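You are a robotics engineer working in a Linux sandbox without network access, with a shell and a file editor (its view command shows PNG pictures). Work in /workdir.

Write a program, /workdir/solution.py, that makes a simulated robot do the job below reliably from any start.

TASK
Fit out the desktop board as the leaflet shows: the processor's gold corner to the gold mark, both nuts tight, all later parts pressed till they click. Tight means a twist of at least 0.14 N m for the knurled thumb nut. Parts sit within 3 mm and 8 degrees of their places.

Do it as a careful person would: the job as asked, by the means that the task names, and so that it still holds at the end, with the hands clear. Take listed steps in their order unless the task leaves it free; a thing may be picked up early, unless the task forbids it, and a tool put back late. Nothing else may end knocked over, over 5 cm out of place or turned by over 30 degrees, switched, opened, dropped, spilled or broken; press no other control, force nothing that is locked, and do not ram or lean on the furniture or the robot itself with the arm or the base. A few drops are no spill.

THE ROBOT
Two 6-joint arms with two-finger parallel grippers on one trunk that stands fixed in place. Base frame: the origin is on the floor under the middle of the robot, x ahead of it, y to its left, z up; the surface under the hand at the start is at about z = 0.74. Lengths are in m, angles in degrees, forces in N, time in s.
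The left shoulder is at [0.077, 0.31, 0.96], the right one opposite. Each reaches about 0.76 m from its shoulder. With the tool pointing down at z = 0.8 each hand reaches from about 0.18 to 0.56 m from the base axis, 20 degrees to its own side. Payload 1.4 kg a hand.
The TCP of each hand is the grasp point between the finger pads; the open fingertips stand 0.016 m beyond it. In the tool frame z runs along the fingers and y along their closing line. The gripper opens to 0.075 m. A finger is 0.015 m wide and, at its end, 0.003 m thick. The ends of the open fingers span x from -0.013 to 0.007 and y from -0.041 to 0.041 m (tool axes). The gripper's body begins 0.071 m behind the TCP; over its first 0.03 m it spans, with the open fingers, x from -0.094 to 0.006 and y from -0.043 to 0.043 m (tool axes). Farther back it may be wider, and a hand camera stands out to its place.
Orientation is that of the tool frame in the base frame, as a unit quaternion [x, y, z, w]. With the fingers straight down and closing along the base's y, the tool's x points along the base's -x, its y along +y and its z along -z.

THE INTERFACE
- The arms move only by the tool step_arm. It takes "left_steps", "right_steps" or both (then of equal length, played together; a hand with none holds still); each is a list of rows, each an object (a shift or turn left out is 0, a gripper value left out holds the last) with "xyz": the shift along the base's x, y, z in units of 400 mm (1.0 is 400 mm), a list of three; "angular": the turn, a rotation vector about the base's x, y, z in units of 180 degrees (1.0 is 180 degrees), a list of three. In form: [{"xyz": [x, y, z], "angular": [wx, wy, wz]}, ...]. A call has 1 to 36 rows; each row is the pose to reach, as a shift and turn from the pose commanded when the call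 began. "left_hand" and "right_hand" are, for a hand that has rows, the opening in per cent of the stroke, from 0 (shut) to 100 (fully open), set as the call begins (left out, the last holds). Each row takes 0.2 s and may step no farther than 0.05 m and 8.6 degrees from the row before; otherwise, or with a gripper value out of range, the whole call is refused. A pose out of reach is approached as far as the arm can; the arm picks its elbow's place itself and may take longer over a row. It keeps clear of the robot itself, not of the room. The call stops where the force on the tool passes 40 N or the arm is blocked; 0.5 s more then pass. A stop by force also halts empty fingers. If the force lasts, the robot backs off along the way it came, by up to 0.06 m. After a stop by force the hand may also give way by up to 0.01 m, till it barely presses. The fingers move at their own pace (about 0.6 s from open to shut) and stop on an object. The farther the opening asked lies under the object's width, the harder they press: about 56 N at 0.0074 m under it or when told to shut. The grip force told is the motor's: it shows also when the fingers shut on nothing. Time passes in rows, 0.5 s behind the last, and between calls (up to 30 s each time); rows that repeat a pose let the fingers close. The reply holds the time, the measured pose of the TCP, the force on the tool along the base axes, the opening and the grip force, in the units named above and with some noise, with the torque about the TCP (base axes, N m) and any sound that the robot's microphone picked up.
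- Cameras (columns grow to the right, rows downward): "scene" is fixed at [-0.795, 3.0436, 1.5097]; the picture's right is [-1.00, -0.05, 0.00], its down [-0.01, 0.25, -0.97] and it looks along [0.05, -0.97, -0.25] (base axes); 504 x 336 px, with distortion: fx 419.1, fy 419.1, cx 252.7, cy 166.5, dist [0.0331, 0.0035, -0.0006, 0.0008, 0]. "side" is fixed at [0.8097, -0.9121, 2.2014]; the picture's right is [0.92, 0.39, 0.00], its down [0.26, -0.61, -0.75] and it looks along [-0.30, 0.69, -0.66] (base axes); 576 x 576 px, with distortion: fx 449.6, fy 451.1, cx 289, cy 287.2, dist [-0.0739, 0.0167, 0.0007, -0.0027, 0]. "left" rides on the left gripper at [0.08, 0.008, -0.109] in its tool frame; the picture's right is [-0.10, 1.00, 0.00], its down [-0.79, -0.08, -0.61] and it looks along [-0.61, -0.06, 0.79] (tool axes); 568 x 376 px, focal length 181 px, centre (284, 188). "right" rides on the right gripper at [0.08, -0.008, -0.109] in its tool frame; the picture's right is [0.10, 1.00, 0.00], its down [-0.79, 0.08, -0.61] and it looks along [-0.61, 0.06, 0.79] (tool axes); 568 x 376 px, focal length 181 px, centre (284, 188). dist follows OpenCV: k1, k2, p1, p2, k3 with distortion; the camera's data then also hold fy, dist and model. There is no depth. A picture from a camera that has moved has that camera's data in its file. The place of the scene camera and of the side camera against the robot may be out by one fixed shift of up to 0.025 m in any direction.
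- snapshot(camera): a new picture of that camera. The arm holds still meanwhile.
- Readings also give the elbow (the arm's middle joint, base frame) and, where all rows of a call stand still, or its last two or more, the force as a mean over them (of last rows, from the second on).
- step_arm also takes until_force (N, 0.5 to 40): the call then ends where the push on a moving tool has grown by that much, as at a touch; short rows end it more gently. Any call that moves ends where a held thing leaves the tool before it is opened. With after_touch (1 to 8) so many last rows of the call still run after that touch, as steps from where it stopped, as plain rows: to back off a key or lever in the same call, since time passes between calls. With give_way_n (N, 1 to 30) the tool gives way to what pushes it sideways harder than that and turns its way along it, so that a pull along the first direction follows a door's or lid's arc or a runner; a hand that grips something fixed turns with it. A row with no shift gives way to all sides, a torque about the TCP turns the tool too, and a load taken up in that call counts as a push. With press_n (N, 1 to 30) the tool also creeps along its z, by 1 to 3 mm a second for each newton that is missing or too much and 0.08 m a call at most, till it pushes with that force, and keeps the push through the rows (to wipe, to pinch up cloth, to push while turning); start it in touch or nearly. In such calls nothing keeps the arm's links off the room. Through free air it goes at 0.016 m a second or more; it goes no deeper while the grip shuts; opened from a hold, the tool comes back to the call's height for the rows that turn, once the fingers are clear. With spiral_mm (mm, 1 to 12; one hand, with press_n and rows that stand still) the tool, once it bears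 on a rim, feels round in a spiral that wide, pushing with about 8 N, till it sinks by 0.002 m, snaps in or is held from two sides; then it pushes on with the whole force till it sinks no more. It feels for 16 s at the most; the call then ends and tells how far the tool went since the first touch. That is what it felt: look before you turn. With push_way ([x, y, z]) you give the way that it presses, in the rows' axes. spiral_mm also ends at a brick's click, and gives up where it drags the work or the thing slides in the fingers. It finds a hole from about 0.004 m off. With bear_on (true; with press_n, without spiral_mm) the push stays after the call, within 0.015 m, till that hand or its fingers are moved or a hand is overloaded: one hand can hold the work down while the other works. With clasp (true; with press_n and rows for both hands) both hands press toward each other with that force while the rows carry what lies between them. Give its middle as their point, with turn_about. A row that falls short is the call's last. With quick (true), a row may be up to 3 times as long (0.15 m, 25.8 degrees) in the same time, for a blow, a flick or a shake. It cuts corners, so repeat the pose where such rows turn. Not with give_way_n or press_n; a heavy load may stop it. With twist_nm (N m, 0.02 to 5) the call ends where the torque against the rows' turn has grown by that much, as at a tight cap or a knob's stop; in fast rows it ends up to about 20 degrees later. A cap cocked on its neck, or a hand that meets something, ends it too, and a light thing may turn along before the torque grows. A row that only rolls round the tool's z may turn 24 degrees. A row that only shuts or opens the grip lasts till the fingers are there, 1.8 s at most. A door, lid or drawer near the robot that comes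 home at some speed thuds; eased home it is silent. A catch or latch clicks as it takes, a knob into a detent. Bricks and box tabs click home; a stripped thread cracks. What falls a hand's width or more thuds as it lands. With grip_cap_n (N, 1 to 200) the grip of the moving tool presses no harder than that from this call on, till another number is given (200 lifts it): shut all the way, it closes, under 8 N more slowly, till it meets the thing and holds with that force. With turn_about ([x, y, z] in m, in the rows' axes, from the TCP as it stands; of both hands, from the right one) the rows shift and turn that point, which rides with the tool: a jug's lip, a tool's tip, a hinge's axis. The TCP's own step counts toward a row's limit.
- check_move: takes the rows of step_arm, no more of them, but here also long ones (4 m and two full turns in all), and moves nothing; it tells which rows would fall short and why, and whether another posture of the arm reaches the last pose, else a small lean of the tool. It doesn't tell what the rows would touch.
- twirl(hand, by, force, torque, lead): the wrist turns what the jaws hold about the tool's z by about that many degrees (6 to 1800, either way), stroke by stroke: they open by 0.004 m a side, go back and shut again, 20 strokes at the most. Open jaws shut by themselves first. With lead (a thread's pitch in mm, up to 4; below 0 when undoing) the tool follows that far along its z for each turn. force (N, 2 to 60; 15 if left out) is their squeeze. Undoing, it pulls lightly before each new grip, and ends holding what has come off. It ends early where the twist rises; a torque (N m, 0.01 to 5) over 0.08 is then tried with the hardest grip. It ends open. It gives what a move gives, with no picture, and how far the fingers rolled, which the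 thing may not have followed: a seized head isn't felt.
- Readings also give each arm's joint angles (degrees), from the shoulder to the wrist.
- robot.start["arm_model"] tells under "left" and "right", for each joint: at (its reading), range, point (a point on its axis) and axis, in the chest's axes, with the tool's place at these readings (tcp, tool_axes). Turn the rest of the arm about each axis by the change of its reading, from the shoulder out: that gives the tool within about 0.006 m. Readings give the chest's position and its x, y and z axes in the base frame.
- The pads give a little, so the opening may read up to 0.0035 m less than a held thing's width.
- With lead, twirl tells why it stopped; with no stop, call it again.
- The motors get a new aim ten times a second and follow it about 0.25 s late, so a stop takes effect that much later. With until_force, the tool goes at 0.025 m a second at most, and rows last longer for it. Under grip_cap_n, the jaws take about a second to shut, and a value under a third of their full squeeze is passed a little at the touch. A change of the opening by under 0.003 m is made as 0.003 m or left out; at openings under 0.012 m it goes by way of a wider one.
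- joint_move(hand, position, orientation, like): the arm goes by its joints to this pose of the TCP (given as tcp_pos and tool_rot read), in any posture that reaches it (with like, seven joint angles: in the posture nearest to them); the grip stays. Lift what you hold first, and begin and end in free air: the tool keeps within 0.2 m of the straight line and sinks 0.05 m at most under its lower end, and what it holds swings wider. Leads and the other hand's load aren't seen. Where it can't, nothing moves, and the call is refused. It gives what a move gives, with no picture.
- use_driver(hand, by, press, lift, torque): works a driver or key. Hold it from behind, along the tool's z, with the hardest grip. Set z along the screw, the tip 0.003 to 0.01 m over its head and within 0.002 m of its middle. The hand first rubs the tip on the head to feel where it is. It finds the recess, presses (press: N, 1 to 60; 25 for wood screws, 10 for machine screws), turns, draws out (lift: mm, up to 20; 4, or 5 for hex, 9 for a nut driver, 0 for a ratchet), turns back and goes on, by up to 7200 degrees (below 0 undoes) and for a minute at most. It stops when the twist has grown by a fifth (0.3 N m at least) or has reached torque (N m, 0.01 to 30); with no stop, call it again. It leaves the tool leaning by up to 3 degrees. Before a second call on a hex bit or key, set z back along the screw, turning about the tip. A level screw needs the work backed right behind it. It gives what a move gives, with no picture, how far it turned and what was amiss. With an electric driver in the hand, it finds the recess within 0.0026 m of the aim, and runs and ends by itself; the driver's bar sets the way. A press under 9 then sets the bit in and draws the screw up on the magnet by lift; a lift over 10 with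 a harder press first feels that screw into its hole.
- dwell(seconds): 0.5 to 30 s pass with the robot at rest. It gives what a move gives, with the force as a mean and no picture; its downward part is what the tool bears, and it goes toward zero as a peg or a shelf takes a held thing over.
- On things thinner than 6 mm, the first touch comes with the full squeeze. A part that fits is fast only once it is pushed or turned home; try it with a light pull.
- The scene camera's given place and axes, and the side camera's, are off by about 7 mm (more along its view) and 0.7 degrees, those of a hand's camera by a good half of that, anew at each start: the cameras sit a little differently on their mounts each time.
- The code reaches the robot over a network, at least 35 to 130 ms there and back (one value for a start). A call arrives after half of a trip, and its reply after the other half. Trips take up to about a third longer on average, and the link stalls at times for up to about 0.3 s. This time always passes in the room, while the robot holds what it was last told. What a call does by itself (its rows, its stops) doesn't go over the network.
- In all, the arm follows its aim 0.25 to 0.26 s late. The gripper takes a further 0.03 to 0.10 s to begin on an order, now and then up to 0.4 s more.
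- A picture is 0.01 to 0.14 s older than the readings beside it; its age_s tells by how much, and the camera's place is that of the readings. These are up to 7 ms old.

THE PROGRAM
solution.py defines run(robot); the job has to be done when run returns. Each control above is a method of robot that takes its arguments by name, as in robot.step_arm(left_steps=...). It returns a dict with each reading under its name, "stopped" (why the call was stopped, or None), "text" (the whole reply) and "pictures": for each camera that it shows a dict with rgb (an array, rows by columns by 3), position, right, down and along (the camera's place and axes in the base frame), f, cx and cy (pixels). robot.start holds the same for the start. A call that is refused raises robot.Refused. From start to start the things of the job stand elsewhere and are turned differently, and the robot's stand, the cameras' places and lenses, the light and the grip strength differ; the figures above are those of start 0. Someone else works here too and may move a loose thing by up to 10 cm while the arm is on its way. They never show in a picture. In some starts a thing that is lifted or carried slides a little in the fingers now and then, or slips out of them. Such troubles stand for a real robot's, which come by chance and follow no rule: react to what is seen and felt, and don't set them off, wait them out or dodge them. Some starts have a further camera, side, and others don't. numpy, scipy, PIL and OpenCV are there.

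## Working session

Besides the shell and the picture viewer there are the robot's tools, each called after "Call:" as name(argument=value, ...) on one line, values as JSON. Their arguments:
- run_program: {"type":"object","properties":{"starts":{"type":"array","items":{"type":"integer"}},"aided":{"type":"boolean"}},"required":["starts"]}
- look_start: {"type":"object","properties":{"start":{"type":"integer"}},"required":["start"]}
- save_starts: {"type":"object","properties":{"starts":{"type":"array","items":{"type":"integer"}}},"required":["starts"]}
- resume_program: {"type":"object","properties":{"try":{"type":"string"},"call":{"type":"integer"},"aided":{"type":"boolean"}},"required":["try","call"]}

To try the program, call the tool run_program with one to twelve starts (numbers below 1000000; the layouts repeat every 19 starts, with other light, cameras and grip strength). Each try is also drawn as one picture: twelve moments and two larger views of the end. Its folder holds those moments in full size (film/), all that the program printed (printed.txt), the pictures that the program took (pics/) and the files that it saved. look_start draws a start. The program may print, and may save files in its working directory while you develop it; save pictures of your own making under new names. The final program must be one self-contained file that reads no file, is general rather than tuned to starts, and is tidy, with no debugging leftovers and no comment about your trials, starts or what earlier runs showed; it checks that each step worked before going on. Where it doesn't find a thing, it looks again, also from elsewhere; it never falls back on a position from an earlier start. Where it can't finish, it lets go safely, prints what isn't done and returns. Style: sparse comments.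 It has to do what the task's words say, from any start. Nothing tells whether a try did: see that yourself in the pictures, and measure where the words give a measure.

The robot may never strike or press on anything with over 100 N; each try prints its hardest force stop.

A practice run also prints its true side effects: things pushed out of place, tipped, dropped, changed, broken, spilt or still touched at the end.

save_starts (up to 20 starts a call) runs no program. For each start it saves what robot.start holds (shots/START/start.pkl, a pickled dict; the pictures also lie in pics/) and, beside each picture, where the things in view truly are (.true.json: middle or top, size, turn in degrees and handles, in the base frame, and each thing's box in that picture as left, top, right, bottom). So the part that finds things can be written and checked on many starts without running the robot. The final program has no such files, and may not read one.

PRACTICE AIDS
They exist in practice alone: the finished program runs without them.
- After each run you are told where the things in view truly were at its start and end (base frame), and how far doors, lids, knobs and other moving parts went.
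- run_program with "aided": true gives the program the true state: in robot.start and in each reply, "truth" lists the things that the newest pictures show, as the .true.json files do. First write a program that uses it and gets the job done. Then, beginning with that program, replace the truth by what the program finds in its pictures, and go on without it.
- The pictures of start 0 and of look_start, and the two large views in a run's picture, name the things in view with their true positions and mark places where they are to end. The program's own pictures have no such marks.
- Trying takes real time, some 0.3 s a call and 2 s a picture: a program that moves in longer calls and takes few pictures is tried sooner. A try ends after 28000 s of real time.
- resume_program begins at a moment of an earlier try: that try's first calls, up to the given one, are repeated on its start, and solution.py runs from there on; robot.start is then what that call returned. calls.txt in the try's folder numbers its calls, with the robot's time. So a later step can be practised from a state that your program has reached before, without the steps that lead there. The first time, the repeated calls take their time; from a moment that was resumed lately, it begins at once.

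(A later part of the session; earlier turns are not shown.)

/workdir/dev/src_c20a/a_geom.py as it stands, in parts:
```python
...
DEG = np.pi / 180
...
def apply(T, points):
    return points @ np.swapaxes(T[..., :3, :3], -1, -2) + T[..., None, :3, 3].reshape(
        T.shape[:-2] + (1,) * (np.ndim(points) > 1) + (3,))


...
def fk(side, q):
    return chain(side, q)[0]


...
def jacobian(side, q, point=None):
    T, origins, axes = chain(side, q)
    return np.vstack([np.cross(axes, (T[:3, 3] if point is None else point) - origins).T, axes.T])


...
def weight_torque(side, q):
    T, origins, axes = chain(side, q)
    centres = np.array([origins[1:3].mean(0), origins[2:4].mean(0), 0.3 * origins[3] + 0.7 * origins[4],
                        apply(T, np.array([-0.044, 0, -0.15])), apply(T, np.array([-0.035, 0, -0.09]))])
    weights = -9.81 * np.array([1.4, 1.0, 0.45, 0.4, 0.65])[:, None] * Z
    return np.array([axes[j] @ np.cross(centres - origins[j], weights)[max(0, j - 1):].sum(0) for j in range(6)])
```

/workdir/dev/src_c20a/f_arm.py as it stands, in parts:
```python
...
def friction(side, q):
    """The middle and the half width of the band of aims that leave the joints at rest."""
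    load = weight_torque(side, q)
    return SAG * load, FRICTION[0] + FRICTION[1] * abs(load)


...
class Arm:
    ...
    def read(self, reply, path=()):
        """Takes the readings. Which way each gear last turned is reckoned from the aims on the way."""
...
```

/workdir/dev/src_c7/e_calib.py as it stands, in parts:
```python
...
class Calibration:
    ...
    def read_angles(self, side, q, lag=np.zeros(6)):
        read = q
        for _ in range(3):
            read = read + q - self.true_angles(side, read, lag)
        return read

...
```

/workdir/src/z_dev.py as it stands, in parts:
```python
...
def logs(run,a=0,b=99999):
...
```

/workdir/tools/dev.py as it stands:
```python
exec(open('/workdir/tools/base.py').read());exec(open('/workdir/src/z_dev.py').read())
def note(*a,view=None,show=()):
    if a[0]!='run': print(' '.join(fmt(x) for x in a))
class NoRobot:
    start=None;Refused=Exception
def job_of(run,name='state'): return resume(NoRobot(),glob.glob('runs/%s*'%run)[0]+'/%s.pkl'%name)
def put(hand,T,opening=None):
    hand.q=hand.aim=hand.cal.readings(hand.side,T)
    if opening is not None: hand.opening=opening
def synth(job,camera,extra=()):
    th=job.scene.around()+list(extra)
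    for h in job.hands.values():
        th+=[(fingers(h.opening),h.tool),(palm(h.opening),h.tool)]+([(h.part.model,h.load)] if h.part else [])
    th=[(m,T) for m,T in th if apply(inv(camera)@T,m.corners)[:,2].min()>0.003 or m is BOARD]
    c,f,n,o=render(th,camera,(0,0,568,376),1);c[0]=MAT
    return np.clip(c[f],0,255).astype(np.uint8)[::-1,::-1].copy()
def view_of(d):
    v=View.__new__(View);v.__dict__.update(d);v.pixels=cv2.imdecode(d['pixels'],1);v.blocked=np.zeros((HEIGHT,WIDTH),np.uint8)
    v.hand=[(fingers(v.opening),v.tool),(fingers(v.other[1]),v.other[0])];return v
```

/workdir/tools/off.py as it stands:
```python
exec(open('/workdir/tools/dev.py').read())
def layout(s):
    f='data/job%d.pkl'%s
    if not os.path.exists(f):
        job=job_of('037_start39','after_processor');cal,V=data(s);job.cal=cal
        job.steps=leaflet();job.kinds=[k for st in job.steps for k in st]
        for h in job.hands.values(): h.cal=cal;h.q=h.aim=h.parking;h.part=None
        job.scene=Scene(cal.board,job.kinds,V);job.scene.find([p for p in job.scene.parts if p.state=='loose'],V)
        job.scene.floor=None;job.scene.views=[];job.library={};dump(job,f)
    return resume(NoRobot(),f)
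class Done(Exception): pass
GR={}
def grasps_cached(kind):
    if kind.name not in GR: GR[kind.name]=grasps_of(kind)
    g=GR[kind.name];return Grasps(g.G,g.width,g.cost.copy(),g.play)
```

```bash
cd /workdir && cat x16.py; cat src/z_dev.py | head -130; cat tools/ev.py tools/sum.py; python3 tools/sum.py 047 | cut -c1-220
```

```text
LATE=('memory','secur','buzz','start','wire','netw','video')
def run(robot):
    job=begin(robot);m=re.search(r'start(\d+)',os.getcwd());late=int(m[1])%2 if m else int(robot.start['left_tcp_pos'][0]*1e4)%2
    print('late' if late else 'early',os.getcwd()[-30:])
    guard(job,lambda:(job.survey(),save(job,'after_survey'),whole(job,LATE if late else None,skip=('thumb nut',),budget=260,minutes=48)))

import pickle, time, os, traceback, resource
np.set_printoptions(precision=2, suppress=True, linewidth=170)
class Budget(BaseException): pass
BEGAN = time.time(); LIMIT = []; LOG = []; NOW = [0, 0]; SHOTS = []
class Spy:
    def __init__(s, robot, n=0): s._r, s.start, s.Refused, s.n = robot, robot.start, robot.Refused, n
    def __getattr__(s, name):
        def call(**kw):
            s.n += 1
            if LIMIT and (s.n > LIMIT[0] or time.time() > LIMIT[1]): LIMIT.clear(); s.n -= 1; raise Budget()
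            r = getattr(s._r, name)(**kw)
            if name == 'snapshot': TRUTH[:] = (lambda t: t['things'] if isinstance(t, dict) else t)(r.get('truth') or [])
            NOW[:] = s.n, r.get('t', NOW[1])
            t = ' | '.join(x for x in extra(r).split(' | ') if 'allow a turn' not in x and 'so far' not in x).replace('; the commanded pose is now the measured one','') if name != 'snapshot' else ''
            if t: note('!!', t[:300])
            LOG.append((s.n, name, {k: v for k, v in kw.items() if 'steps' not in k}, {k: v for k, v in r.items() if k != 'pictures'}))
            return r
        return call
    def __reduce__(s): return (int, (s.n,))
def extra(r):
    return ' | '.join(l for l in r['text'].split('\n') if not re.match(r'(t:|chest|(left|right)[_ ](tcp_pos|tool_rot|ft_|grip_w|finger_f|joint|elbow|mean))', l))
def plain(o): return {k: v for k, v in o.__dict__.items()}
import sys,types
def _register():
    m=sys.modules['sol']=types.ModuleType('sol');m.__dict__.update(globals())
    for c in list(globals().values()):
        if isinstance(c,type) and c.__module__==__name__: c.__module__='sol'
        if isinstance(c,types.FunctionType) and c.__module__==__name__: c.__module__='sol'
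def dump(o,name): _register();pickle.dump(o,open(name,'wb'))
class _Load(pickle.Unpickler):
    def find_class(s,m,n): return globals()[n] if m in('sol','__main__') and n in globals() else super().find_class(m,n)
def undump(name): _register();return _Load(open(name,'rb')).load()
def mmdeg(d): return np.r_[d[:3]*1e3,d[3:]/DEG]

def fmt(a):
    if isinstance(a,list) and a and isinstance(a[0],float): return ' '.join('%.1f'%x for x in a)+';'
    if isinstance(a,(list,tuple)): return '('+' '.join(fmt(x) for x in a)+')'
    if isinstance(a,np.ndarray):
        if a.shape==(4,4): return 'at%s z%s y%s'%((a[:3,3]*1e3).round().astype(int),a[:3,2].round(2),a[:3,1].round(2))
        if a.shape==(6,) and a.dtype.kind=='i': return ''.join('+' if x>0 else '-' for x in a)
        if a.shape==(6,): return str(mmdeg(a).round(1))
        return str((a*1e3).round(1))+'mm' if a.dtype.kind=='f' and abs(a).max()<.09 else str(a.round(2))
    if isinstance(a,(float,np.floating)): return '%.1fmm'%(a*1e3) if 0<abs(a)<.09 else '%.2f'%a if abs(a)<20 else '%.0f'%a
    return str(a)
RUNS=[];TRUTH=[]
NAMES={'processor':'processor','socket frame':'frame','cooler':'finned','thumb nut':'nut','fan':'cooler fan','memory stick':'memory','start button':'start','security module':'secur'}
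def err(part,T):
    th=TRUTH
    if not th: return ''
    m=apply(T,part.model.middle);th=[t for t in th if NAMES.get(part.kind.name,part.kind.name) in t['name']]
    if not th: return 'E?'
    t=min(th,key=lambda t:norm(m-t['centre']))
    return 'E(%.0f %.0f %.0f t%.0f/%.0f)'%(*(m-t['centre'])*1e3,np.arccos(np.clip(T[2,2],-1,1))/DEG,t['tilt'])
def note(*a,view=None,show=()):
    if a[0]=='run': return RUNS.append(a[1:]+(NOW[0],))
    open('notes.txt','a').write('%d %.0fs '%tuple(NOW)+' '.join(fmt(x) for x in a)+'\n')
    if view is not None: SHOTS.append((NOW[0],a[0],dict(plain(view),hand=None,backdrop=None,strange=None,blocked=None,pixels=cv2.imencode('.jpg',view.pixels,[1,94,cv2.IMWRITE_JPEG_SAMPLING_FACTOR,cv2.IMWRITE_JPEG_SAMPLING_FACTOR_444])[1]),[([k.name for k in JOB[0].kinds if k.model is m],T) for m,T in show]))
JOB=[]
def save(job,name='state',logs=True):
    lib=job.library;job.library={};sc=job.scene
    if sc:
        for v in sc.views: v.backdrop=v.strange=None
        keep=sc.views,sc.floor;sc.floor=None
        if name!='after_survey': sc.views=[]
    dump(job,name+'.pkl');job.library=lib
    if sc: sc.views,sc.floor=keep
    if SHOTS or LOG: dump((SHOTS,LOG,RUNS),'log_%05d.pkl'%NOW[0]);SHOTS.clear();LOG.clear();RUNS.clear()
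    note('saved',name,'cpu %.0f'%time.process_time(),'rss %d'%(resource.getrusage(0).ru_maxrss>>10))
def logs(run,a=0,b=99999):
    import glob
    out=[[],[],[]];first=0
    for f in sorted(glob.glob(glob.glob('/workdir/runs/%s*'%run)[0]+'/log_*.pkl')):
        last=int(f[-9:-4])
        if last>=a and first<=b:
            for o,x in zip(out,undump(f)): o+=x
        first=last
    return out
def resume(robot,path):
    KINDS=leaflet();job=undump(path);spy=Spy(robot,job.hands['left'].robot);JOB[:]=[job]
    for h in job.hands.values(): h.robot=spy
    for k in job.kinds:
        new=[n for st in KINDS for n in st if n.name==k.name][0];k.__dict__.update(new.__dict__)
    for p in job.scene.parts: p.model=p.kind.model;p.__dict__.setdefault('presses',0);p.__dict__.setdefault('layings',0)
    job.scene.floor=Terrain([(BOARD,job.scene.board)]+job.scene.pads)
    for h in job.hands.values(): h.__dict__.setdefault('adrift',False);h.__dict__.setdefault('board',None)
    return job
def begin(robot):
    job=Job(Spy(robot));JOB[:]=[job];return job
def shot(view,name): cv2.imwrite(name+'.png',view.pixels[::-1,::-1,::-1])

def guard(job,f):
    import traceback
    try: f()
    except Exception as e: note('EXC',traceback.format_exc()[-500:] if not isinstance(e,Stuck) else repr(e));print('EXC',repr(e)[:200],NOW)
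    save(job)
def nth(job,name,k):
    kind=[q for q in job.kinds if q.name==name][0];return [p for p in job.scene.parts if p.kind is kind][k]

def whole(job,names=None,skip=(),budget=210,minutes=85):
    res=[]
    for step in job.steps:
        parts=[p for p in job.scene.parts if p.kind in step]
        for part in parts+parts[:1]*bool(step[0].stop):
            kind=part.kind;k=[p for p in parts if p.kind is kind].index(part)
            if names and not any(kind.name.startswith(n) for n in names) and part.state!='seated':
                job.scene.walls.append((kind.model,job.scene.board@part.seat));continue
            if part.fast or kind.name in skip or time.time()>BEGAN+minutes*60: continue
            note('=====',kind.name,k);t=NOW[0];LIMIT[:]=[t+budget+(160 if kind.stop else 0),BEGAN+minutes*60+240]
            try: job.fit_part(part)
            except (Exception,Budget) as e: note('EXC',traceback.format_exc()[-600:] if not isinstance(e,(Stuck,Budget)) else repr(e))
            LIMIT.clear();ok=part.fast or job.waits(part);res.append('%s:%d'%(kind.name[:4] if ok else kind.name[:4].upper(),NOW[0]-t))
            if not ok:
                note('FAILED' if time.time()<BEGAN+minutes*60+240 else 'TIME',kind.name)
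                if time.time()>BEGAN+minutes*60: break
                for h in job.hands.values():
                    if h.part is not None:
                        try: h.glide(shifted(h.tool,.02*Z));job.lay_down(h)
                        except Exception as e:
                            note('DROPPED',repr(e))
                            if h.part is not None: h.part.lose(None);h.part=None
                            h.grip(.075)
                if kind.name=='cooler': skip=skip+('thumb nut','fan')
                if kind.name=='thumb nut': skip=skip+('thumb nut',)
            save(job,'after_'+kind.name.replace(' ','_')+str(k or ''),False)
    note('RESULT',' '.join(res));print(' '.join(res));save(job)
# ev.py RUN from to [keys] : compact events
import sys,glob,re
run=glob.glob('/workdir/runs/%s*'%sys.argv[1])[0];a,b=int(sys.argv[2]),int(sys.argv[3]);keys=tuple(sys.argv[4].split(',')) if len(sys.argv)>4 else ('examine','pick','again','shut','hand over','peck','no click','sits','pressed','STUCK','!!','SLIP','lay','in hand')
def c(t):
    t=re.sub(r' +',' ',t).replace('[ ','[').replace(' ]',']').replace('. ',' ').replace('.]',']').replace('mm','').replace('-0 ','0 ').replace('-0]','0]')
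    t=re.sub(r'(?<![\d])0\.(\d)',r'.\1',t)
    return t
last=None;ih=[]
for l in open(run+'/notes.txt'):
    m=re.match(r'(\d+) \d+s (.*)',l)
    if not m or not a<=int(m[1])<=b or not m[2].startswith(keys): continue
    t=c(m[2])
    if t==last: continue
    last=t
    if t.startswith('in hand'):
        if ih and not '!' in t: continue
        ih=[1];t='ih'+t[7:]
    elif not t.startswith(('peck','no click')): ih=[]
    if t.startswith('hand over'): t='HO '+t.split()[2]+' w,d,gap '+' '.join(t.split()[-3:])
    if t.startswith('examine'): t='ex '+t[t.index('('):].replace('at[','[')
    if t.startswith('again'): t=re.sub(r' \[[^]]*\]$','',t)
    print(m[1],t[:110])
# sum.py RUNPREFIX [part-prefix]: one line per part
import sys,glob,re
tab={}
for run in sorted(glob.glob('/workdir/runs/%s*'%sys.argv[1])):
    s=run.split('start')[1];cur=None
    for l in open(run+'/notes.txt'):
        m=re.match(r'(\d+) \d+s (.*)',l)
        if not m: continue
        n,t=int(m[1]),m[2]
        if t.startswith('====='): cur=[s,n,'',n];tab.setdefault(t[6:-2],[]).append(cur);continue
        if cur is None: continue
        cur[3]=n
        for k,c in(('pick ','P'),('shut ','s'),('hand over','H'),('peck','k'),('lay down','L'),('SLIP','<SLIP>'),('STUCK','!'),('FAILED',' FAIL'),('pressed','p'),('refind','r'),('stock','S'),('plan inf','i'),('DROPPED','<DROP>'),('pad ','d'),('no click','n'),('TIME',' TIME'),('drag ','D'),('gone','g')):
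            if t.startswith(k): cur[2]+=c
        if t.startswith('!!') and('blocked' in t or 'passed its limit' in t) and 'torque' not in t: cur[2]+='#'
        if 'thud' in t: cur[2]+='T'
for k,v in tab.items():
    if len(sys.argv)>2 and not k.startswith(sys.argv[2]): continue
    print(k+':',' | '.join('%s@%d+%d %s'%(s,a,b-a,re.sub(r'(.)\1{2,}',lambda m:m[1]+str(len(m[0])),e)) for s,a,e,b in v))
processor: 88@47+27 Psk | 90@46+30 Psk | 92@46+33 Psk | 94@46+25 Psk | 96@47+34 Psk | 98@52+38 Psk
socket frame: 88@74+33 Psk | 90@76+41 Psk | 92@79+32 Psk | 94@71+31 Psk | 96@81+33 Psk | 98@90+28 Psk
cooler: 88@107+31 Psk | 90@117+32 Psk | 92@111+36 Psk | 94@102+95 i!DriDriDPs<SLIP>rrPsk | 96@114+32 Psk | 98@118+28 Psk
fan: 88@138+31 Psk | 90@149+36 Psk | 92@147+35 Psk | 94@197+266 PsHsk##n#3p#3pPPsk#nk#n#3p#3pPPs FAILL | 96@146+46 iDPsk | 98@146+34 Psk
square heat sink: 88@169+27 Psk | 90@185+75 PPsk##n#p | 92@182+32 Psk# | 94@463+108 PsLP7sLPsk# | 96@192+59 PsLPsk# | 98@180+234 PsLPsk##nk##nk##nk##n!LPsk
long heat sink: 88@196+75 PsLPPsHsk | 88@271+60 PsHsk | 90@260+118 PsHsk3nknp | 90@378+110 iDriDriDriDriDriDri!i!i! FAIL | 92@214+137 Psk#nk#nk#nk#nk | 92@351+44 PsHsk | 94@571+67 PsHsk#nk | 94@638+155 iDiDrriDr4S4rr TIM
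clock cell: 88@331+74 Ps!LPPsk | 90@488+53 PsPsk | 92@395+35 Psk | 96@557+260 PsPPsHsH3!LPsk##n#4p#4pPsk##n#3 FAIL | 98@537+34 Ps
stick drive: 88@405+52 Pskp | 90@541+42 Pskp | 92@430+46 Pskp | 98@571+38 Pskp
drive heat sink: 88@457+46 Psk | 90@583+37 Psk | 92@476+163 PsLPr5S3rSSPsk | 98@609+0 !3 FAIL
memory stick: 88@503+33 Psk | 88@536+30 Psk# | 89@48+31 Psk | 89@79+33 Psk | 90@620+41 Psk# | 90@661+31 Ps | 91@47+25 Psk | 91@72+22 Ps | 92@639+112 Psk#n#3p#3pPsk | 92@751+33 Psk | 93@47+36 Psk | 93@83+29 Psk | 95@53+27
security module: 88@566+75 P3sHsk##np | 89@112+260 iDiPsLiPiPsLiPsLiPsLiPsL!r3SSrSSiPsLiPsLiPsLiPsLiP#s FAIL | 90@692+47 PsHsk | 91@94+9 i!i!i! FAIL | 93@112+96 PsHs!LPs!LPsH!L FAIL | 95@117+62 PsHsHsk# | 97@114+60 PP!Ps
buzzer: 88@641+61 PsLPsk# | 89@372+255 PsLrPsLP7!r8Pi!PsPsrriPiPiPri! FAIL | 91@103+159 PsLr12!rrSSPsk# | 93@208+228 PsLP7!r11i!r12! FAIL | 95@179+212 r5PsLr5PsLPsk5##np | 97@174+147 PsLPsLPsLPsknk##nk##np | 98@722+68 Ps
start button: 89@627+54 PsHsk | 91@262+48 PsHHsk | 93@436+80 iDrPsHsHsk | 95@391+51 PsHsHsk | 97@321+42 PsHsk
wireless module: 89@681+57 PsHsHsHsH TIME | 91@310+32 PsHs | 93@516+49 PsHs | 95@442+90 PPsHsHsHsHsHs!9 FAILL | 97@363+35 PsHs
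network card: 91@342+54 PsHsk | 93@565+50 PsHsk | 95@532+43 PsHsk | 97@398+67 PsHsk
video card: 91@396+76 Ps!LPsLiPsLiP#sLi!iPsLi! FAIL | 93@615+82 PsLiPsLi!PsLiPsLi!i! FAIL | 95@575+154 PsHsk#n!LiPsLiPsLiPsLiPsLi!i! FAIL | 97@465+107 PsHsk#nk#n#p
```

```bash
cd /workdir && sed -i 's/b=max(m for m in range(a-4,a) if m in L and L\[m\]\[0\]==.step_arm.)/b=max([m for m in range(a-4,a) if m in L and L[m][0]=="step_arm"],default=None)\n            if b is None: continue/' t126.py && python3 t126.py 041 042 047 2>&1 | cut -c1-250; python3 tools/ev.py 047_start92 214 351 'pick,shut,peck,no click,sits,pressed,push,line up,sink,!!' | head -50
```

```text
041 140 radial,tang,z,Fz, sink rad, sink z mean [-0.74 -0.55 -4.17 12.16 -1.16 -2.69] sd [0.76 2.06 2.07 1.97 0.88 1.78]
  joint 3 lever 0.13 0.5 140 toward push: pct [-1.22  0.01  0.17  0.59  1.81] radial [-1.9 -0.7  0.4] in sink [-0.28 -0.    0.21]
  joint 4 lever 0.02 0.07 61 toward push: pct [-1.07 -0.48 -0.12  0.08  1.34] radial [-2.1 -0.9  0.3] in sink [-0.17  0.01  0.31]
  joint 4 lever 0.07 0.13 49 toward push: pct [-2.7  -1.16 -0.43 -0.14  1.13] radial [-1.7 -0.5  0. ] in sink [-0.16 -0.01  0.16]
  joint 4 lever 0.13 0.5 6 toward push: pct [-6.83 -2.38 -0.57  0.56  1.5 ] radial [-0.5 -0.2  2.8] in sink [-0.09  0.01  0.08]
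  joint 5 lever 0.02 0.07 72 toward push: pct [-0.49  0.12  0.39  0.57  0.8 ] radial [-2.1 -0.7  0.4] in sink [-0.17 -0.08  0.1 ]
  joint 5 lever 0.07 0.13 37 toward push: pct [-0.06  0.58  0.79  1.11  2.69] radial [-1.8 -0.7  0.3] in sink [-0.11 -0.01  0.03]
042 91 radial,tang,z,Fz, sink rad, sink z mean [-0.22 -0.82 -5.25 12.76 -0.9  -3.09] sd [1.26 1.81 2.09 2.45 0.97 2.35]
  joint 3 lever 0.13 0.5 91 toward push: pct [-1.93 -0.04  0.39  1.04  3.09] radial [-1.6 -0.3  2.1] in sink [-0.45  0.    0.25]
  joint 4 lever 0.02 0.07 14 toward push: pct [-1.54 -0.64  0.2   0.65  0.97] radial [-1.4 -0.5  0.8] in sink [-0.15 -0.05  0.15]
  joint 4 lever 0.07 0.13 21 toward push: pct [-3.56 -1.01 -0.79 -0.35  1.65] radial [-1.7 -0.8  0.2] in sink [-0.32  0.04  0.31]
  joint 4 lever 0.13 0.5 34 toward push: pct [-6.02 -2.58 -1.24 -0.43  1.72] radial [-1.7 -0.1  3.8] in sink [-0.24 -0.03  0.16]
  joint 5 lever 0.02 0.07 51 toward push: pct [-0.69 -0.    0.29  0.4   0.71] radial [-1.6 -0.3  3.3] in sink [-0.11 -0.02  0.09]
  joint 5 lever 0.07 0.13 8 toward push: pct [-0.66 -0.17  0.39  0.64  0.77] radial [-1.5 -0.6  1. ] in sink [-0.12 -0.05  0.  ]
047 118 radial,tang,z,Fz, sink rad, sink z mean [-0.32 -0.11 -3.3  12.21 -1.26 -5.71] sd [0.8  1.1  2.54 1.44 0.86 2.3 ]
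  joint 3 lever 0.13 0.5 118 toward push: pct [-0.29 -0.01  0.1   0.22  0.72] radial [-1.4 -0.5  1.1] in sink [-0.51 -0.01  0.12]
  joint 4 lever 0.02 0.07 32 toward push: pct [-0.37 -0.19 -0.08  0.03  0.22] radial [-1.3 -0.5  0.2] in sink [-0.4  -0.08  0.32]
  joint 4 lever 0.07 0.13 35 toward push: pct [-1.24 -0.59 -0.36 -0.1   0.18] radial [-1.5 -0.4  2.2] in sink [-0.57 -0.12  0.15]
  joint 4 lever 0.13 0.5 26 toward push: pct [-1.87 -1.06 -0.66 -0.45 -0.15] radial [-0.9 -0.2  2.1] in sink [-0.73 -0.38  0.09]
  joint 5 lever 0.02 0.07 52 toward push: pct [-0.14  0.1   0.19  0.23  0.5 ] radial [-1.5 -0.4  0.6] in sink [-0.22 -0.06  0.11]
  joint 5 lever 0.07 0.13 23 toward push: pct [-0.57 -0.16  0.31  0.5   0.6 ] radial [-1.1 -0.3  2.3] in sink [-0.4  -0.11  0.01]
217 pick long heat sink right at[535 -312 760] z[-.02 .64 -.77] y[1 .02 -.01] 56.0 72.0 13.9
224 shut 55.0 [56] 60
232 line up [-.8 -1.3] 2.0 .00
233 line up [.1 -.9] 4.1 .00
235 line up [-.6 -.7] 3.5 .00
236 line up [.5 -.8] 3.4 .00
238 line up [-.1 -1.2] 3.4 .00
239 line up [-.9 -1.4] 4.8 .00
240 line up [-.6 -.3] 3.6 .00
242 line up [.6 .2] 3.7 .00
243 sink .54 .59 1.43
246 peck 1.6 [2.6 5.2 3.4 .6 -2.7 .2] 4.4 E(-1 0 -1 t3/2)
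247 push 15 0
248 push 22 0
249 !! stopped in row 5 (right hand): the arm was blocked
251 push 29 0
255 no click None [3.5 5.4 3.9 -.4 -2.6 0] 4.5 E(0 -1 0 t3/3)
257 line up [-.7 .5] 3.7 .00
259 line up [-1.8 -1.4] 3.3 .00
260 line up [-1.1 -.7] 4.4 .00
261 line up [-.3 .9] 4.4 .00
263 line up [-.4 .9] 4.3 .00
264 line up [.2 -.6] 3.4 .00
266 line up [-.1 0] 3.5 .00
267 sink .52 .58 1.43
270 peck 1.6 [1.8 1.4 3.3 .9 -1 0] 4.1 E(-1 -2 -1 t1/2)
271 push 15 0
272 push 22 0
273 !! stopped in row 5 (right hand): the arm was blocked
275 push 29 0
279 no click None [6 5.4 3.6 .7 -5 -2.1] 4.0 E(2 0 0 t5/4)
281 line up [0 .6] 3.8 .00
283 line up [-1.6 -1.8] 3.6 .0
284 line up [.7 .7] 3.9 .00
286 line up [-.6 2.1] 4.5 .00
287 line up [-.3 .1] 3.9 .00
289 line up [.3 -1] 4.0 .00
290 line up [.6 .5] 4.0 .00
292 line up [1.6 1] 3.4 .00
293 line up [.4 -.1] 4.3 .00
295 line up [-.5 -.8] 4.5 .00
296 sink .64 .72 1.43
299 peck -.1 [.1 .5 1.4 -.6 -1.7 0] 1.8 E(-1 0 -1 t2/1)
300 push 15 0
301 push 22 0
302 !! stopped in row 5 (right hand): the arm was blocked (hand on something outside)
304 push 29 0
308 no click None [.5 .3 2.2 -.8 -3.2 .3] 2.3 E(-1 -1 0 t3/3)
310 line up [-.7 -.3] 3.6 .00
312 line up [-.8 -2] 3.7 .00
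```

```bash
cd /workdir && cat t116.py | head -20; python3 t116.py 047_start92 right 238 256; sed -n 1,200p src/a_geom.py | grep -n "def fk" -A40 | head -90
```

```text
exec(open('/workdir/tools/dev.py').read())
run,side,a,b=sys.argv[1],sys.argv[2],int(sys.argv[3]),int(sys.argv[4]);S,L,R=logs(run,a,b);T0=None
N={}
for l in open(glob.glob('runs/%s*'%run)[0]+'/notes.txt'):
    c=int(l.split()[0]) if l[0].isdigit() else 0
    if a<=c<=b and l.split()[2] in('line','peck','no','board'): N.setdefault(c,[]).append(' '.join(l.split()[2:]).replace('[ ','[')[:58])
for n,name,kw,r in L:
    if a<=n<=b:
        if side+'_tcp_pos' in r:
            q=read_angles(r,side);T=fk(side,q);T0=T if T0 is None else T0
            print(n,(q/DEG).round(1),mmdeg(difference(T,T0)).round(1),np.round(r[side+'_ft_force']),*N.get(n,[])[-1:])
        elif n in N: print(n,'   ',' | '.join(x for x in N[n] if not x.startswith('board')),[x for x in N[n] if x.startswith('board')][:1])
238     line up [-0.1 -1.2]mm 3.4mm 0.00 ['board 0.77 336 [2. 3. -1.7 0.3 -0.1 0.2] 1']
239 [ 51.4  44.5  11.5  -5.9 -36.   39.8] [0. 0. 0. 0. 0. 0.] [-5. -6.  2.] line up [-0.9 -1.4]mm 4.8mm 0.00
240 [ 51.4  44.8  11.1  -5.6 -35.9  40. ] [ 0.1  0.7 -1.1  0.   0.2 -0.1] [-5. -6.  3.] line up [-0.6 -0.3]mm 3.6mm 0.00
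241      ['board 0.67 290 [2.7 -3.2 -0.4 0.4 -0. -0.4] 1']
242     line up [0.6 0.2]mm 3.7mm 0.00 | line up [0.6 0.2]mm 3.7mm 0.00 ['board 0.78 337 [2.1 2.8 -2. 0.3 -0. 0.3] 1']
243 [ 51.5  45.4  10.9  -5.9 -36.   40. ] [-0.   1.4 -4.5 -0.1  0.2 -0. ] [-4. -5.  6.]
244 [ 51.5  45.8  11.   -7.1 -35.5  40. ] [ 0.2  4.4 -6.9  0.6  0.1  0.4] [-3. -2. 13.]
245      ['board 0.63 273 [1.3 -1. -5. 0.3 0.2 -0.1] 1']
246     peck 1.6mm [2.6 5.2 3.4 0.6 -2.7 0.2] 4.4mm E(-1 0 -1 t3/2 ['board 0.80 348 [2.4 2.9 -2.3 0.3 -0.2 0.3] 1']
247 [ 51.5  45.8  11.3  -7.7 -35.8  40. ] [ 1.   4.  -6.2  0.8 -0.3  0.2] [-5. -5. 10.]
248 [ 51.7  45.8  11.9  -9.  -36.2  39.8] [ 0.7  4.3 -6.5  1.  -1.   0.2] [-6. -6. 11.]
249 [ 52.1  45.6  13.8 -12.4 -37.1  39.3] [-0.4  4.1 -6.8  1.5 -2.6  0.3] [-2. -3.  5.]
250 [ 52.2  45.5  13.7 -12.5 -37.5  39.2] [-0.1  4.8 -4.8  1.4 -3.   0.2] [-3. -3.  5.]
251 [ 52.2  45.4  13.7 -12.4 -37.7  39.2] [ 0.6  4.3 -4.   1.4 -3.1  0. ] [-1. -1.  1.]
252 [ 51.8  45.9  11.6  -8.4 -36.5  40. ] [ 0.4  4.5 -6.5  0.7 -0.9 -0. ] [-6. -5.  9.]
253 [ 51.9  45.7  11.5  -8.3 -36.8  40. ] [ 0.9  4.6 -4.7  0.7 -1.2 -0.2] [-3. -3.  4.]
254      ['board 0.63 275 [2.1 -1.4 -2.4 0.4 0. -0.2] 1']
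255     no click None [3.5 5.4 3.9 -0.4 -2.6 -0. ] 4.5mm E(-0 -1 - ['board 0.79 342 [1.8 3. -2. 0.4 -0.1 0.2] 1']
256 [ 52.1  44.   11.4  -6.4 -36.7  40. ] [-1.   5.6  6.3  0.6 -1.1  0.1] [-1. -2. -4.]
113:def fk(side, q):
114-    return chain(side, q)[0]
115-
116-
117-def told_pose(side, q):
118-    """The tool's pose as the robot reckons it, which leaves out the rake of the arm's base."""
119-    T = fk(side, q)
120-    return pose(RAKE.T @ T[..., :3, :3], shoulder(side) + (T[..., :3, 3] - shoulder(side)) @ RAKE)
121-
122-
123-def jacobian(side, q, point=None):
124-    T, origins, axes = chain(side, q)
125-    return np.vstack([np.cross(axes, (T[:3, 3] if point is None else point) - origins).T, axes.T])
126-
127-
128-def ik(side, T, error=np.zeros(6)):
129-    """Joint angles, and how far their readings are from the nearest limit, which is negative out of reach."""
130-    R = RAKE.T @ T[..., :3, :3] @ TOOL.T
131-    w = (T[..., :3, 3] - shoulder(side)) @ RAKE - R @ LINKS[5]
132-    base = np.arctan2(w[..., 1], w[..., 0])
133-    R = rz(-base) @ R
134-    pitch = np.arctan2(-R[..., 2, 0], R[..., 0, 0])
135-    x = np.hypot(w[..., 0], w[..., 1]) - LINKS[0, 0] - LINKS[3, 0] * np.cos(pitch)
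136-    z = w[..., 2] + LINKS[3, 0] * np.sin(pitch)
137-    a, b = norm(LINKS[1]), norm(LINKS[2])
138-    cosine = (x * x + z * z - a * a - b * b) / (2 * a * b)
139-    bend = np.arccos(np.clip(cosine, -1, 1))
140-    upper = np.arctan2(x, z) - np.arctan2(b * np.sin(bend), a + b * np.cos(bend))
141-    straight = np.arctan2(LINKS[2, 0], LINKS[2, 2])
142-    elbow = bend - straight
143-    q = np.stack([base, upper, elbow, pitch - upper - elbow, np.arcsin(np.clip(R[..., 1, 0], -1, 1)),
144-                  np.arctan2(-R[..., 1, 2], R[..., 1, 1])], -1)
145-    room = np.minimum(q - error - LOW, HIGH + error - q)
146-    room[..., 2] = np.minimum(np.cos(LOW[2] + error[2] + straight) - cosine, HIGH[2] + error[2] - elbow)
147-    return q, room.min(-1)
148-
149-
150-def pointing(yaw=0.0, tilt=0.0, roll=0.0):
151-    """Tool axes: fingers down, leaned by tilt toward the heading yaw, and rolled."""
152-    return rz(yaw) @ ry(-tilt) @ np.diag([-1., 1, -1]) @ rz(roll)
153-
```

```bash
cd /workdir && cat > t127.py <<'E'
exec(open('/workdir/tools/dev.py').read())
run,side,a,b=sys.argv[1],sys.argv[2],int(sys.argv[3]),int(sys.argv[4]);S,L,R=logs(run,a,b)
A={r[-1]:r for r in R}
for n,name,kw,r in L:
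    if a<=n<=b and side+'_tcp_pos' in r:
        q=read_angles(r,side);J=jacobian(side,q);w=np.r_[r[side+'_ft_force'],r[side+'_ft_torque']]
        p=apply(fk(side,q),np.array([0,0,.022]))
        print(n,(q/DEG).round(1),'tau',(J.T@w).round(2),'lever',jacobian(side,q,p)[2].round(2),((A[n][4]-q)/DEG).round(2) if n in A else '')
print(friction(side,q)[0]/DEG,friction(side,q)[1]/DEG,weight_torque(side,q))
E
python3 t127.py 047_start92 right 239 256; sed -n 1,75p src/e_calib.py
```

```text
239 [ 51.4  44.5  11.5  -5.9 -36.   39.8] tau [-0.33  0.26  2.13  1.21 -0.51 -0.28] lever [-0.01 -0.5  -0.32 -0.13 -0.07  0.  ] [-0.4   1.51 -1.58  0.91  0.69  0.72]
240 [ 51.4  44.8  11.1  -5.6 -35.9  40. ] tau [-0.78 -0.14  1.95  1.15 -0.69 -0.26] lever [-0.01 -0.5  -0.32 -0.13 -0.07  0.  ] [-0.41  1.3  -1.31  0.63  0.63  0.57]
243 [ 51.5  45.4  10.9  -5.9 -36.   40. ] tau [-0.31 -1.78  0.59  0.59 -0.52 -0.21] lever [-0.01 -0.5  -0.32 -0.13 -0.07  0.  ] 
244 [ 51.5  45.8  11.   -7.1 -35.5  40. ] tau [ 0.44 -6.02 -2.95 -1.03 -0.61 -0.03] lever [-0.01 -0.51 -0.32 -0.13 -0.07  0.  ] 
247 [ 51.5  45.8  11.3  -7.7 -35.8  40. ] tau [-0.06 -3.71 -0.68 -0.06 -0.62 -0.06] lever [-0.01 -0.51 -0.32 -0.13 -0.07  0.  ] 
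248 [ 51.7  45.8  11.9  -9.  -36.2  39.8] tau [ 0.11 -4.08 -0.58 -0.   -0.67 -0.1 ] lever [-0.01 -0.51 -0.32 -0.14 -0.07  0.  ] 
249 [ 52.1  45.6  13.8 -12.4 -37.1  39.3] tau [-0.45 -1.75 -0.25  0.03 -0.61 -0.16] lever [-0.01 -0.51 -0.32 -0.14 -0.07  0.  ] 
250 [ 52.2  45.5  13.7 -12.5 -37.5  39.2] tau [-0.16 -1.89 -0.03  0.12 -0.56 -0.13] lever [-0.01 -0.51 -0.32 -0.14 -0.07  0.  ] 
251 [ 52.2  45.4  13.7 -12.4 -37.7  39.2] tau [-0.19 -0.13  0.35  0.21 -0.12 -0.06] lever [-0.01 -0.51 -0.32 -0.14 -0.07  0.  ] 
252 [ 51.8  45.9  11.6  -8.4 -36.5  40. ] tau [ 0.09 -3.11  0.04  0.28 -0.74 -0.15] lever [-0.01 -0.51 -0.32 -0.14 -0.07  0.  ] 
253 [ 51.9  45.7  11.5  -8.3 -36.8  40. ] tau [-0.02 -1.41  0.07  0.21 -0.35 -0.13] lever [-0.01 -0.51 -0.32 -0.14 -0.07  0.  ] 
256 [ 52.1  44.   11.4  -6.4 -36.7  40. ] tau [-0.34  2.32  1.95  0.81  0.03 -0.04] lever [-0.01 -0.51 -0.33 -0.14 -0.07  0.  ] 
[-0.   -0.17 -0.19 -0.14 -0.23  0.  ] [0.38 1.43 0.89 1.02 0.64 0.66] [ 0.14 10.36  4.66  0.93  0.23 -0.  ]

# ---------------------------------------------------------------- calibration of the arms

def carry(offset):
    """Maps a step about one point to the same motion about a point offset from it."""
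    A = np.broadcast_to(np.eye(6), offset.shape[:-1] + (6, 6)).copy()
    A[..., :3, 3:] = np.cross(offset[..., None, :], np.eye(3))
    return A


class Calibration:
    """Joint errors, the arms' bases, the camera mounts and the board's pose, fitted to all sightings so far.

    A joint's error is an offset plus terms in its load, its backlash and its angle."""

    JOINT_MEAN = DEG * np.ravel([[0.03, 0.73, -0.51, -0.3, 0, -0.4], [0, 0.01, 0.18, 0.22, -0.08, -0.03],
                                 [-0.07, -0.06, -0.01, 0.03, -0.06, 0.03], [0.53, -0.04, 0.1, 0.27, -0.76, -0.12],
                                 [-1.14, -0.72, 0.22, -0.29, 0.36, 0], [1.83, 1.33, 0.32, 0.12, 0.87, -0.07]])
    JOINT_SD = DEG * np.ravel([[0.15, 0.2, 0.15, 0.2, 0.2, 0.2], [0.01, 0.01, 0.015, 0.05, 0.1, 0.2], [0.025] * 6,
                               [0.1] * 6, [0.12] * 6, [0.15] * 6])
    # Each row is one cause of error, with its share in the six offsets (degrees) and in the base's place (mm).
    CAUSES = np.array([[0.06, -0.06, 0.24, 2.2, 0, 0, 9.9, -0.8, -0.7], [-0.43, -0.12, 0.06, 0, 1.5, 0, 0, -1.2, 0],
                       [0, 0, 0.04, 0, 0, 2.2, 0.25, -1, 0.3], [0, 0, 0.3, 0, 0, 0, 1.6, 0, 0.4]])
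    BASE_MEAN, BASE_SD = np.array([[0.4, 0.8, 1], [0.7, 1, 0.9]]) * MM
    MOUNT_SD = np.r_[0.003, 0.003, 0.007, np.full(3, 0.3 * DEG)]
    BOARD_SD = np.r_[0.1, 0.1, 0.002, 0.05 * DEG, 0.05 * DEG, 8 * DEG]
    JITTER = DEG * np.array([0.08, 0.03, 0.04, 0.08, 0.08, 0.07])
    SIZE = len(JOINT_SD) + 9

    def __init__(self, mounts):
        self.nominal = dict(mounts, board=pose(p=(0.54, -0.05, BOARD_Z)))
        self.covariance = np.diag(np.r_[np.tile(np.r_[self.JOINT_SD, self.BASE_SD, self.MOUNT_SD], 2), self.BOARD_SD] ** 2)
        for side in SIDE:
            joints, base, _ = self.columns(side)
            causes = np.zeros((len(self.CAUSES), len(self.covariance)))
            causes[:, joints][:, :6], causes[:, base] = self.CAUSES[:, :6] * DEG, self.CAUSES[:, 6:] * MM
            self.covariance += causes.T @ causes
        self.precision = np.linalg.inv(self.covariance)
        self.x = self.prior = np.r_[np.tile(np.r_[self.JOINT_MEAN, self.BASE_MEAN, np.zeros(6)], 2), np.zeros(6)]
        self.sightings = {side: [] for side in SIDE}
        self.fingers = {side: [] for side in SIDE}

    def columns(self, side):
        end = self.SIZE * (1 + (side == 'right'))
        return slice(end - self.SIZE, end - 9), slice(end - 9, end - 6), slice(end - 6, end)

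    @staticmethod
    def terms(side, q, lag):
        swing = q - (0, 0.7, 0, 0.3, 0, 0)
        waves = np.sin(swing), 1 - np.cos(swing), np.sin(2 * swing) - 2 * np.sin(swing)
        return np.hstack([np.diag(t) for t in (np.ones(6), weight_torque(side, q), lag, *waves)])

    @property
    def board(self):
        return moved(self.nominal['board'], self.x[-6:])

    def base(self, side):
        return self.x[self.columns(side)[1]]

    def mount(self, side):
        return self.nominal[side] @ moved(np.eye(4), self.x[self.columns(side)[2]])

    def error(self, side, q, lag=np.zeros(6)):
        return self.terms(side, q, lag) @ self.x[self.columns(side)[0]]

    def tool(self, side, q, lag=np.zeros(6)):
        """Where the tool truly is at these readings."""
        return shifted(fk(side, q + self.error(side, q, lag)), self.base(side))

    def reach(self, side, T):
        """Roughly the readings at which the tool has these poses, and the room to their limits."""
        error = self.error(side, DEG * np.array([0, 45, -20, 40, 0, 0]))
        q, room = ik(side, shifted(T, -self.base(side)), error)
        return q - error, room
```

```bash
cd /workdir && python3 tools/ev.py 047_start91 396 440 'examine,plan,next,pick,again,shut,hand over,peck,no click,STUCK,!!,SLIP,lay,in hand' | head -24; echo; python3 tools/ev.py 047_start93 615 660 'examine,plan,next,pick,again,shut,hand over,peck,no click,STUCK,!!,SLIP,lay,in hand' | head -20; echo;  python3 tools/ev.py 047_start95 575 660 'examine,plan,next,pick,again,shut,hand over,peck,no click,STUCK,!!,SLIP,lay,in hand,push' | head -34; grep -n "def video_card" -A16 src/c_models.py
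```

```text
399 ex ((.97 .68 1)) [656 205 745] z[0 0 1] y[.01 1 0] E(-2 0 -1 t0/0)
399 plan 6.27 False True
399 pick video card left at[635 139 812] z[.9 -.01 -.43] y[.01 1 0] 1.2 11.2 17.4
401 again .70/.74/1.0 [-.3 -1.7 -.2 -.1 .4 -1.5] E(-2 -2 -1 t1/0)
404 again .71/.74/1.0 [.1 -1.6 -.1 -.1 .2 -1.4] E(-1 -2 -1 t0/0)
406 shut .9 [1.2] 55
408 ih .73/.64/1.0! [-2.1 0 4.8 -.5 -2.4 -.4]
408 next [inf] inf False False
408 STUCK there is no way to get the video card to its place
410 lay down at[351 106 746] z[.5 .87 0] y[-.87 .5 0] at[352 108 750] z[.5 .86 .01] y[-.86 .5 0]
411 !! left hand out of reach, approached as far as the arm can: row 1 (row 1: the arm can't take that pose from t
417 ex ((.83 .78 .69) (.74 .61 .58) (.61 .52 .62) (.56 .47 .64)) [352 108 747] z[.5 .86 .06] y[-.86 .51 -.09] E(-1
417 plan 6.76 False True
417 pick video card left at[421 110 767] z[.11 .01 -.99] y[.5 .86 .06] 65.5 75.0 25.6
419 again .90/.86/1.0 [.3 .1 0 -.4 -1.4 -.2] E(-1 -1 1 t86/86)
421 shut 64.9 [65.5] 55
423 ih .84/.86/1.0 [.5 -.2 -.3 .1 .2 0]
423 next [inf] 4.26 False True
425 lay down at[368 -44 741] z[-.73 .69 0] y[-.69 -.73 0] at[367 -39 741] z[-.73 .68 .02] y[-.68 -.73 -.01]
430 ex ((.79 .81 .72) (.70 .54 .58) (.50 .40 .71) (.58 .36 .60)) [373 -43 741] z[-.73 .69 .01] y[-.69 -.73 0] E(6 
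430 plan inf False False
430 pick video card right at[339 -26 762] z[.29 .1 -.95] y[-.74 .66 -.15] 69.1 75.0 15.7
432 again .77/.73/1.0 [-1.9 2.3 .2 0 -.5 0] E(4 -3 1 t90/90)
434 shut 62.0 [69.1] 55

618 ex ((.76 .53 1)) [663 155 746] z[0 -.01 1] y[-.04 1 .01] E(1 1 0 t0/0)
618 plan 5.88 False True
618 pick video card right at[643 88 807] z[.9 .04 -.43] y[-.04 1 .01] 1.2 11.2 24.0
621 again .71/.64/1.0 [.9 -2.6 2.1 -.3 .5 -2.4] E(3 -1 2 t1/0)
623 shut 1.0 [1.2] 51
625 ih .75/.70/1.0 [-2 -.4 .7 0 -.9 -.5]
625 next [inf] 3.05 False True
627 lay down at[322 -166 741] z[.19 -.98 0] y[.98 .19 0] at[314 -166 743] z[.19 -.98 0] y[.98 .19 -.03]
632 ex ((.84 .72 .71) (.67 .51 .64) (.74 .55 .60) (.68 .65 .59)) [314 -164 739] z[.19 -.98 .07] y[.98 .19 -.02] E(
632 plan inf False False
632 pick video card right at[325 -198 760] z[.1 .09 -.99] y[-.2 .98 .07] 69.5 75.0 20.7
634 again .73/.67/1.0 [2.5 .6 .8 .6 0 -1] E(2 3 1 t86/90)
636 shut 61.2 [69.5] 50
639 lay down at[350 -221 741] z[1 0 0] y[0 1 0] at[345 -222 743] z[1 0 -.02] y[0 1 0]
644 ex ((.83 .66 .74) (.66 .48 .64) (.60 .42 .59) (.44 .38 .57)) [348 -222 742] z[1 .01 -.01] y[-.01 1 .01] E(1 1 
644 plan inf False False
644 STUCK the video card lies out of reach
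646 ex ((.80 .75 .74) (.72 .52 .60) (.66 .50 .63) (.59 .51 .56)) [347 -223 741] z[1 .02 -.01] y[-.02 1 .03] E(0 0 
646 plan 9.47 False True
646 pick video card right at[382 -154 755] z[-.01 .03 -1] y[1 .02 -.01] 61.5 75.0 22.6

578 ex ((.83 .89 1)) [653 308 746] z[0 .01 1] y[.03 1 -.01] E(-1 -2 0 t1/0)
578 plan 9.11 True False
578 pick video card left at[646 366 810] z[.29 -.44 -.85] y[.94 -.03 .34] 27.0 43.0 26.0
581 again .76/.71/1.0 [3 2 -.3 0 -.4 .5] E(1 0 -1 t1/0)
584 again .84/.72/1.0 [1.9 2.4 -.5 0 .2 .8] E(1 0 -1 t1/0)
587 again .76/.72/1.0! [3.5 1.9 0 -.8 -.8 .3] E(2 0 -1 t2/0)
589 shut 15.6 [16.5] 56
591 ih .79/.75/1.0 [-1.3 .4 .1 -.6 -.7 .1]
591 next [inf] 5.93 True False
593 ih .72/.76/1.0 [-1.1 .1 .5 -.2 -1.1 0]
593 HO left w,d,gap 1.2 20.0 [7]
595 again .79/.85/.9 [-.6 3.8 .7 2 1.2 -.6] E(0 0 1 t39/39)
598 again .70/.77/1.0 [-1.5 3.3 -1.8 2.6 1.6 -.7] E(0 -3 3 t39/39)
600 shut .9 [1.2] 57
604 ih .75/.81/.9! [-2.4 -1.1 6.7 1.8 -.2 .6]
604 next [.6] .60 False False
608 ih .61/.72/.9 [.7 1.2 -.3 -1.5 2 -.9]
621 next [.37] .37 False False
626 ih .73/.78/.9 [1.3 .6 -1.1 -.6 .6 -.4]
642 peck -.9 [.1 2.3 3.8 .9 -.8 1.3] 18.3 E(0 -1 0 t1/1)
643 push 15 0
644 push 22 0
645 !! stopped in row 5 (right hand): the arm was blocked
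647 push 29 0
651 ih .43/.61/.9 [7 -.8 -9.3 -.5 7.7 .1]
651 no click None [7.9 -2.9 -3.1 -.2 2.5 -1.3] 17.8 E(7 -2 0 t3/22)
654 next [4.98] 4.98 False False
659 ih .59/.68/.9! [16.5 1.4 -24.3 -2 27.1 -.2]
660 STUCK the video card does not go into its place
168:def video_card():
169-    solids = [box(2, (-65.5, 80.4), (5, 66.5), (60, 64, 64)), box((-15.5, -1), (-56, 74.5), (6.5, 63.3), BLACK),
170-              box((-16, 1), (-66.6, -65.4), (4.5, 70), SILVER), box((-12.3, -3.5), (-49, 68.5), (30, 63.6), (95, 180, 120), hard=False),
171-              box(2, (-42.4, -26), (0, 5), GOLD), box(2, (-22.5, 42.4), (0, 5), GOLD)]
172-    return solids + [disc((y, 34), 16, (-15.7, -2), (75, 125, 85), 0, False) for y in (-22.5, 43.5)]
173-
174-
175-FINGER = ((14.6, -7, 0.05, 2.7), (-12.2, -30.5, 0.85, 7.5), (-54, -67.6, 3.5, 24.7), (-62, -75, 3.8, 25))
176-
177-
178-def fingers(opening):
179-    """Both fingers in the tool frame, from sections that give z, the back's x, and the inner and outer y."""
180-    sections = [[((back, 5.5), s * (opening / MM / 2 + np.array([inner, outer])), z) for z, back, inner, outer in FINGER]
181-                for s in (1, -1)]
182-    return Model([taper(a, b, BLACK) for finger in sections for a, b in zip(finger, finger[1:])])
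183-
184-
```

```bash
cd /workdir && for r in 03 040 041 042 043 044 045 046; do python3 tools/sum.py $r video | cut -c1-900; done; python3 tools/ev.py 047_start97 465 580 'plan,next,pick,shut,hand over,peck,no click,STUCK,!!,SLIP,lay,push,sits,pressed' | head -34; cat t86.py
```

```text
video card: 38@2061+3  | 39@2308+3  | 40@2860+142 drPsHsHsHskkn#p | 43@1989+3  | 44@2481+21 dri!i!i! FAIL | 48@2542+3  | 49@2827+164 dr3PsHsk3#3n#5p
video card: 76@738+75 PsH!LPsHsk | 77@729+51 PsHsk | 78@519+75 PsH!LgPPsHsk | 79@517+72 PsH!LPgPsHsk | 80@517+177 PsH!LPsHHsHsk4 FAILL | 81@582+82 PsH!LPsHsk | 82@585+68 PsHskp | 83@379+171 Ps<SLIP>rrgP5!rrSSP3iPiPs FAIL | 84@727+22 dri!i!i! FAIL | 85@575+53 PsHsk
video card: 86@1557+22 dri!i!i! FAIL
468 plan 8.75 True False
468 pick video card left at[608 320 810] z[.19 -.5 -.85] y[.98 .01 .21] 22.8 38.8 25.0
473 shut 15.7 [16.5] 57
475 next [inf] 6.04 True False
477 HO left w,d,gap 1.2 14.0 [7.5]
487 shut .7 [1.2] 57
491 next [.38] .38 False False
511 peck -3.9 [0 -.9 1.7 .5 -.4 .4] 26.3 E(-1 -1 1 t1/0)
512 push 15 0
513 push 22 0
514 !! stopped in row 5 (right hand): the arm was blocked
516 push 29 0
520 no click None [.1 -.1 3.8 1.5 4.3 1] 29.9 E(-1 -1 0 t5/5)
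546 peck -3.7 [.5 -.6 1.6 .3 -.7 .4] 22.9 E(-1 0 1 t1/0)
547 push 15 0
548 push 22 0
549 !! stopped in row 5 (right hand): the arm was blocked (hand on something outside)
551 push 29 0
555 no click None [.7 -.1 2.3 .5 -.6 .1] 22.4 E(-1 0 1 t1/1)
559 sits .72/.80/1.0 [-.3 -.6 1.5 -.2 .1 -.4] E(0 -1 1 t0/0)
566 push 15 0
567 !! heard: snap | stopped in row 5 (right hand): the arm was blocked (hand on something outside)
569 push 23 1
572 pressed right at[611 -76 837] z[.53 .22 -.82] y[-.38 .93 0] True
exec(open('/workdir/tools/off.py').read())
def note(*a,**k): pass
names=sys.argv[2].split(',') if len(sys.argv)>2 else None
for s in eval(sys.argv[1]):
    job=layout(s);job.grasps=grasps_cached;out=[]
    for part in job.scene.parts:
        if not names or part.kind.name.startswith(tuple(names)):
            pl=job.planner(part);e=min(x.min() for x in pl.ends.values());res=[]
            b=Planner.best
            def best(s_,st):
                r=b(s_,st);res.append(r);raise Done
            Planner.best=best
            try: part.T is None or job.pick(part,pl)
            except Done: pass
            Planner.best=b
            out.append('%s %.0f/%s'%(part.kind.name[:4],e,'?' if not res else '%.0f'%res[0].cost+'h'*(res[0].taker is not None)+'r'*(res[0].rest is not None)))
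        part.T=job.scene.board@part.seat;part.state='seated'
    print(s,(job.scene.board[:2,3]*1e3).round().astype(int),' '.join(out),flush=True)
print('rss',resource.getrusage(0).ru_maxrss>>10)Traceback (most recent call last):
  File "/workdir/tools/sum.py", line 6, in <module>
    for l in open(run+'/notes.txt'):
             ~~~~^^^^^^^^^^^^^^^^^^
FileNotFoundError: [Errno 2] No such file or directory: '/workdir/runs/045_start76/notes.txt'
```

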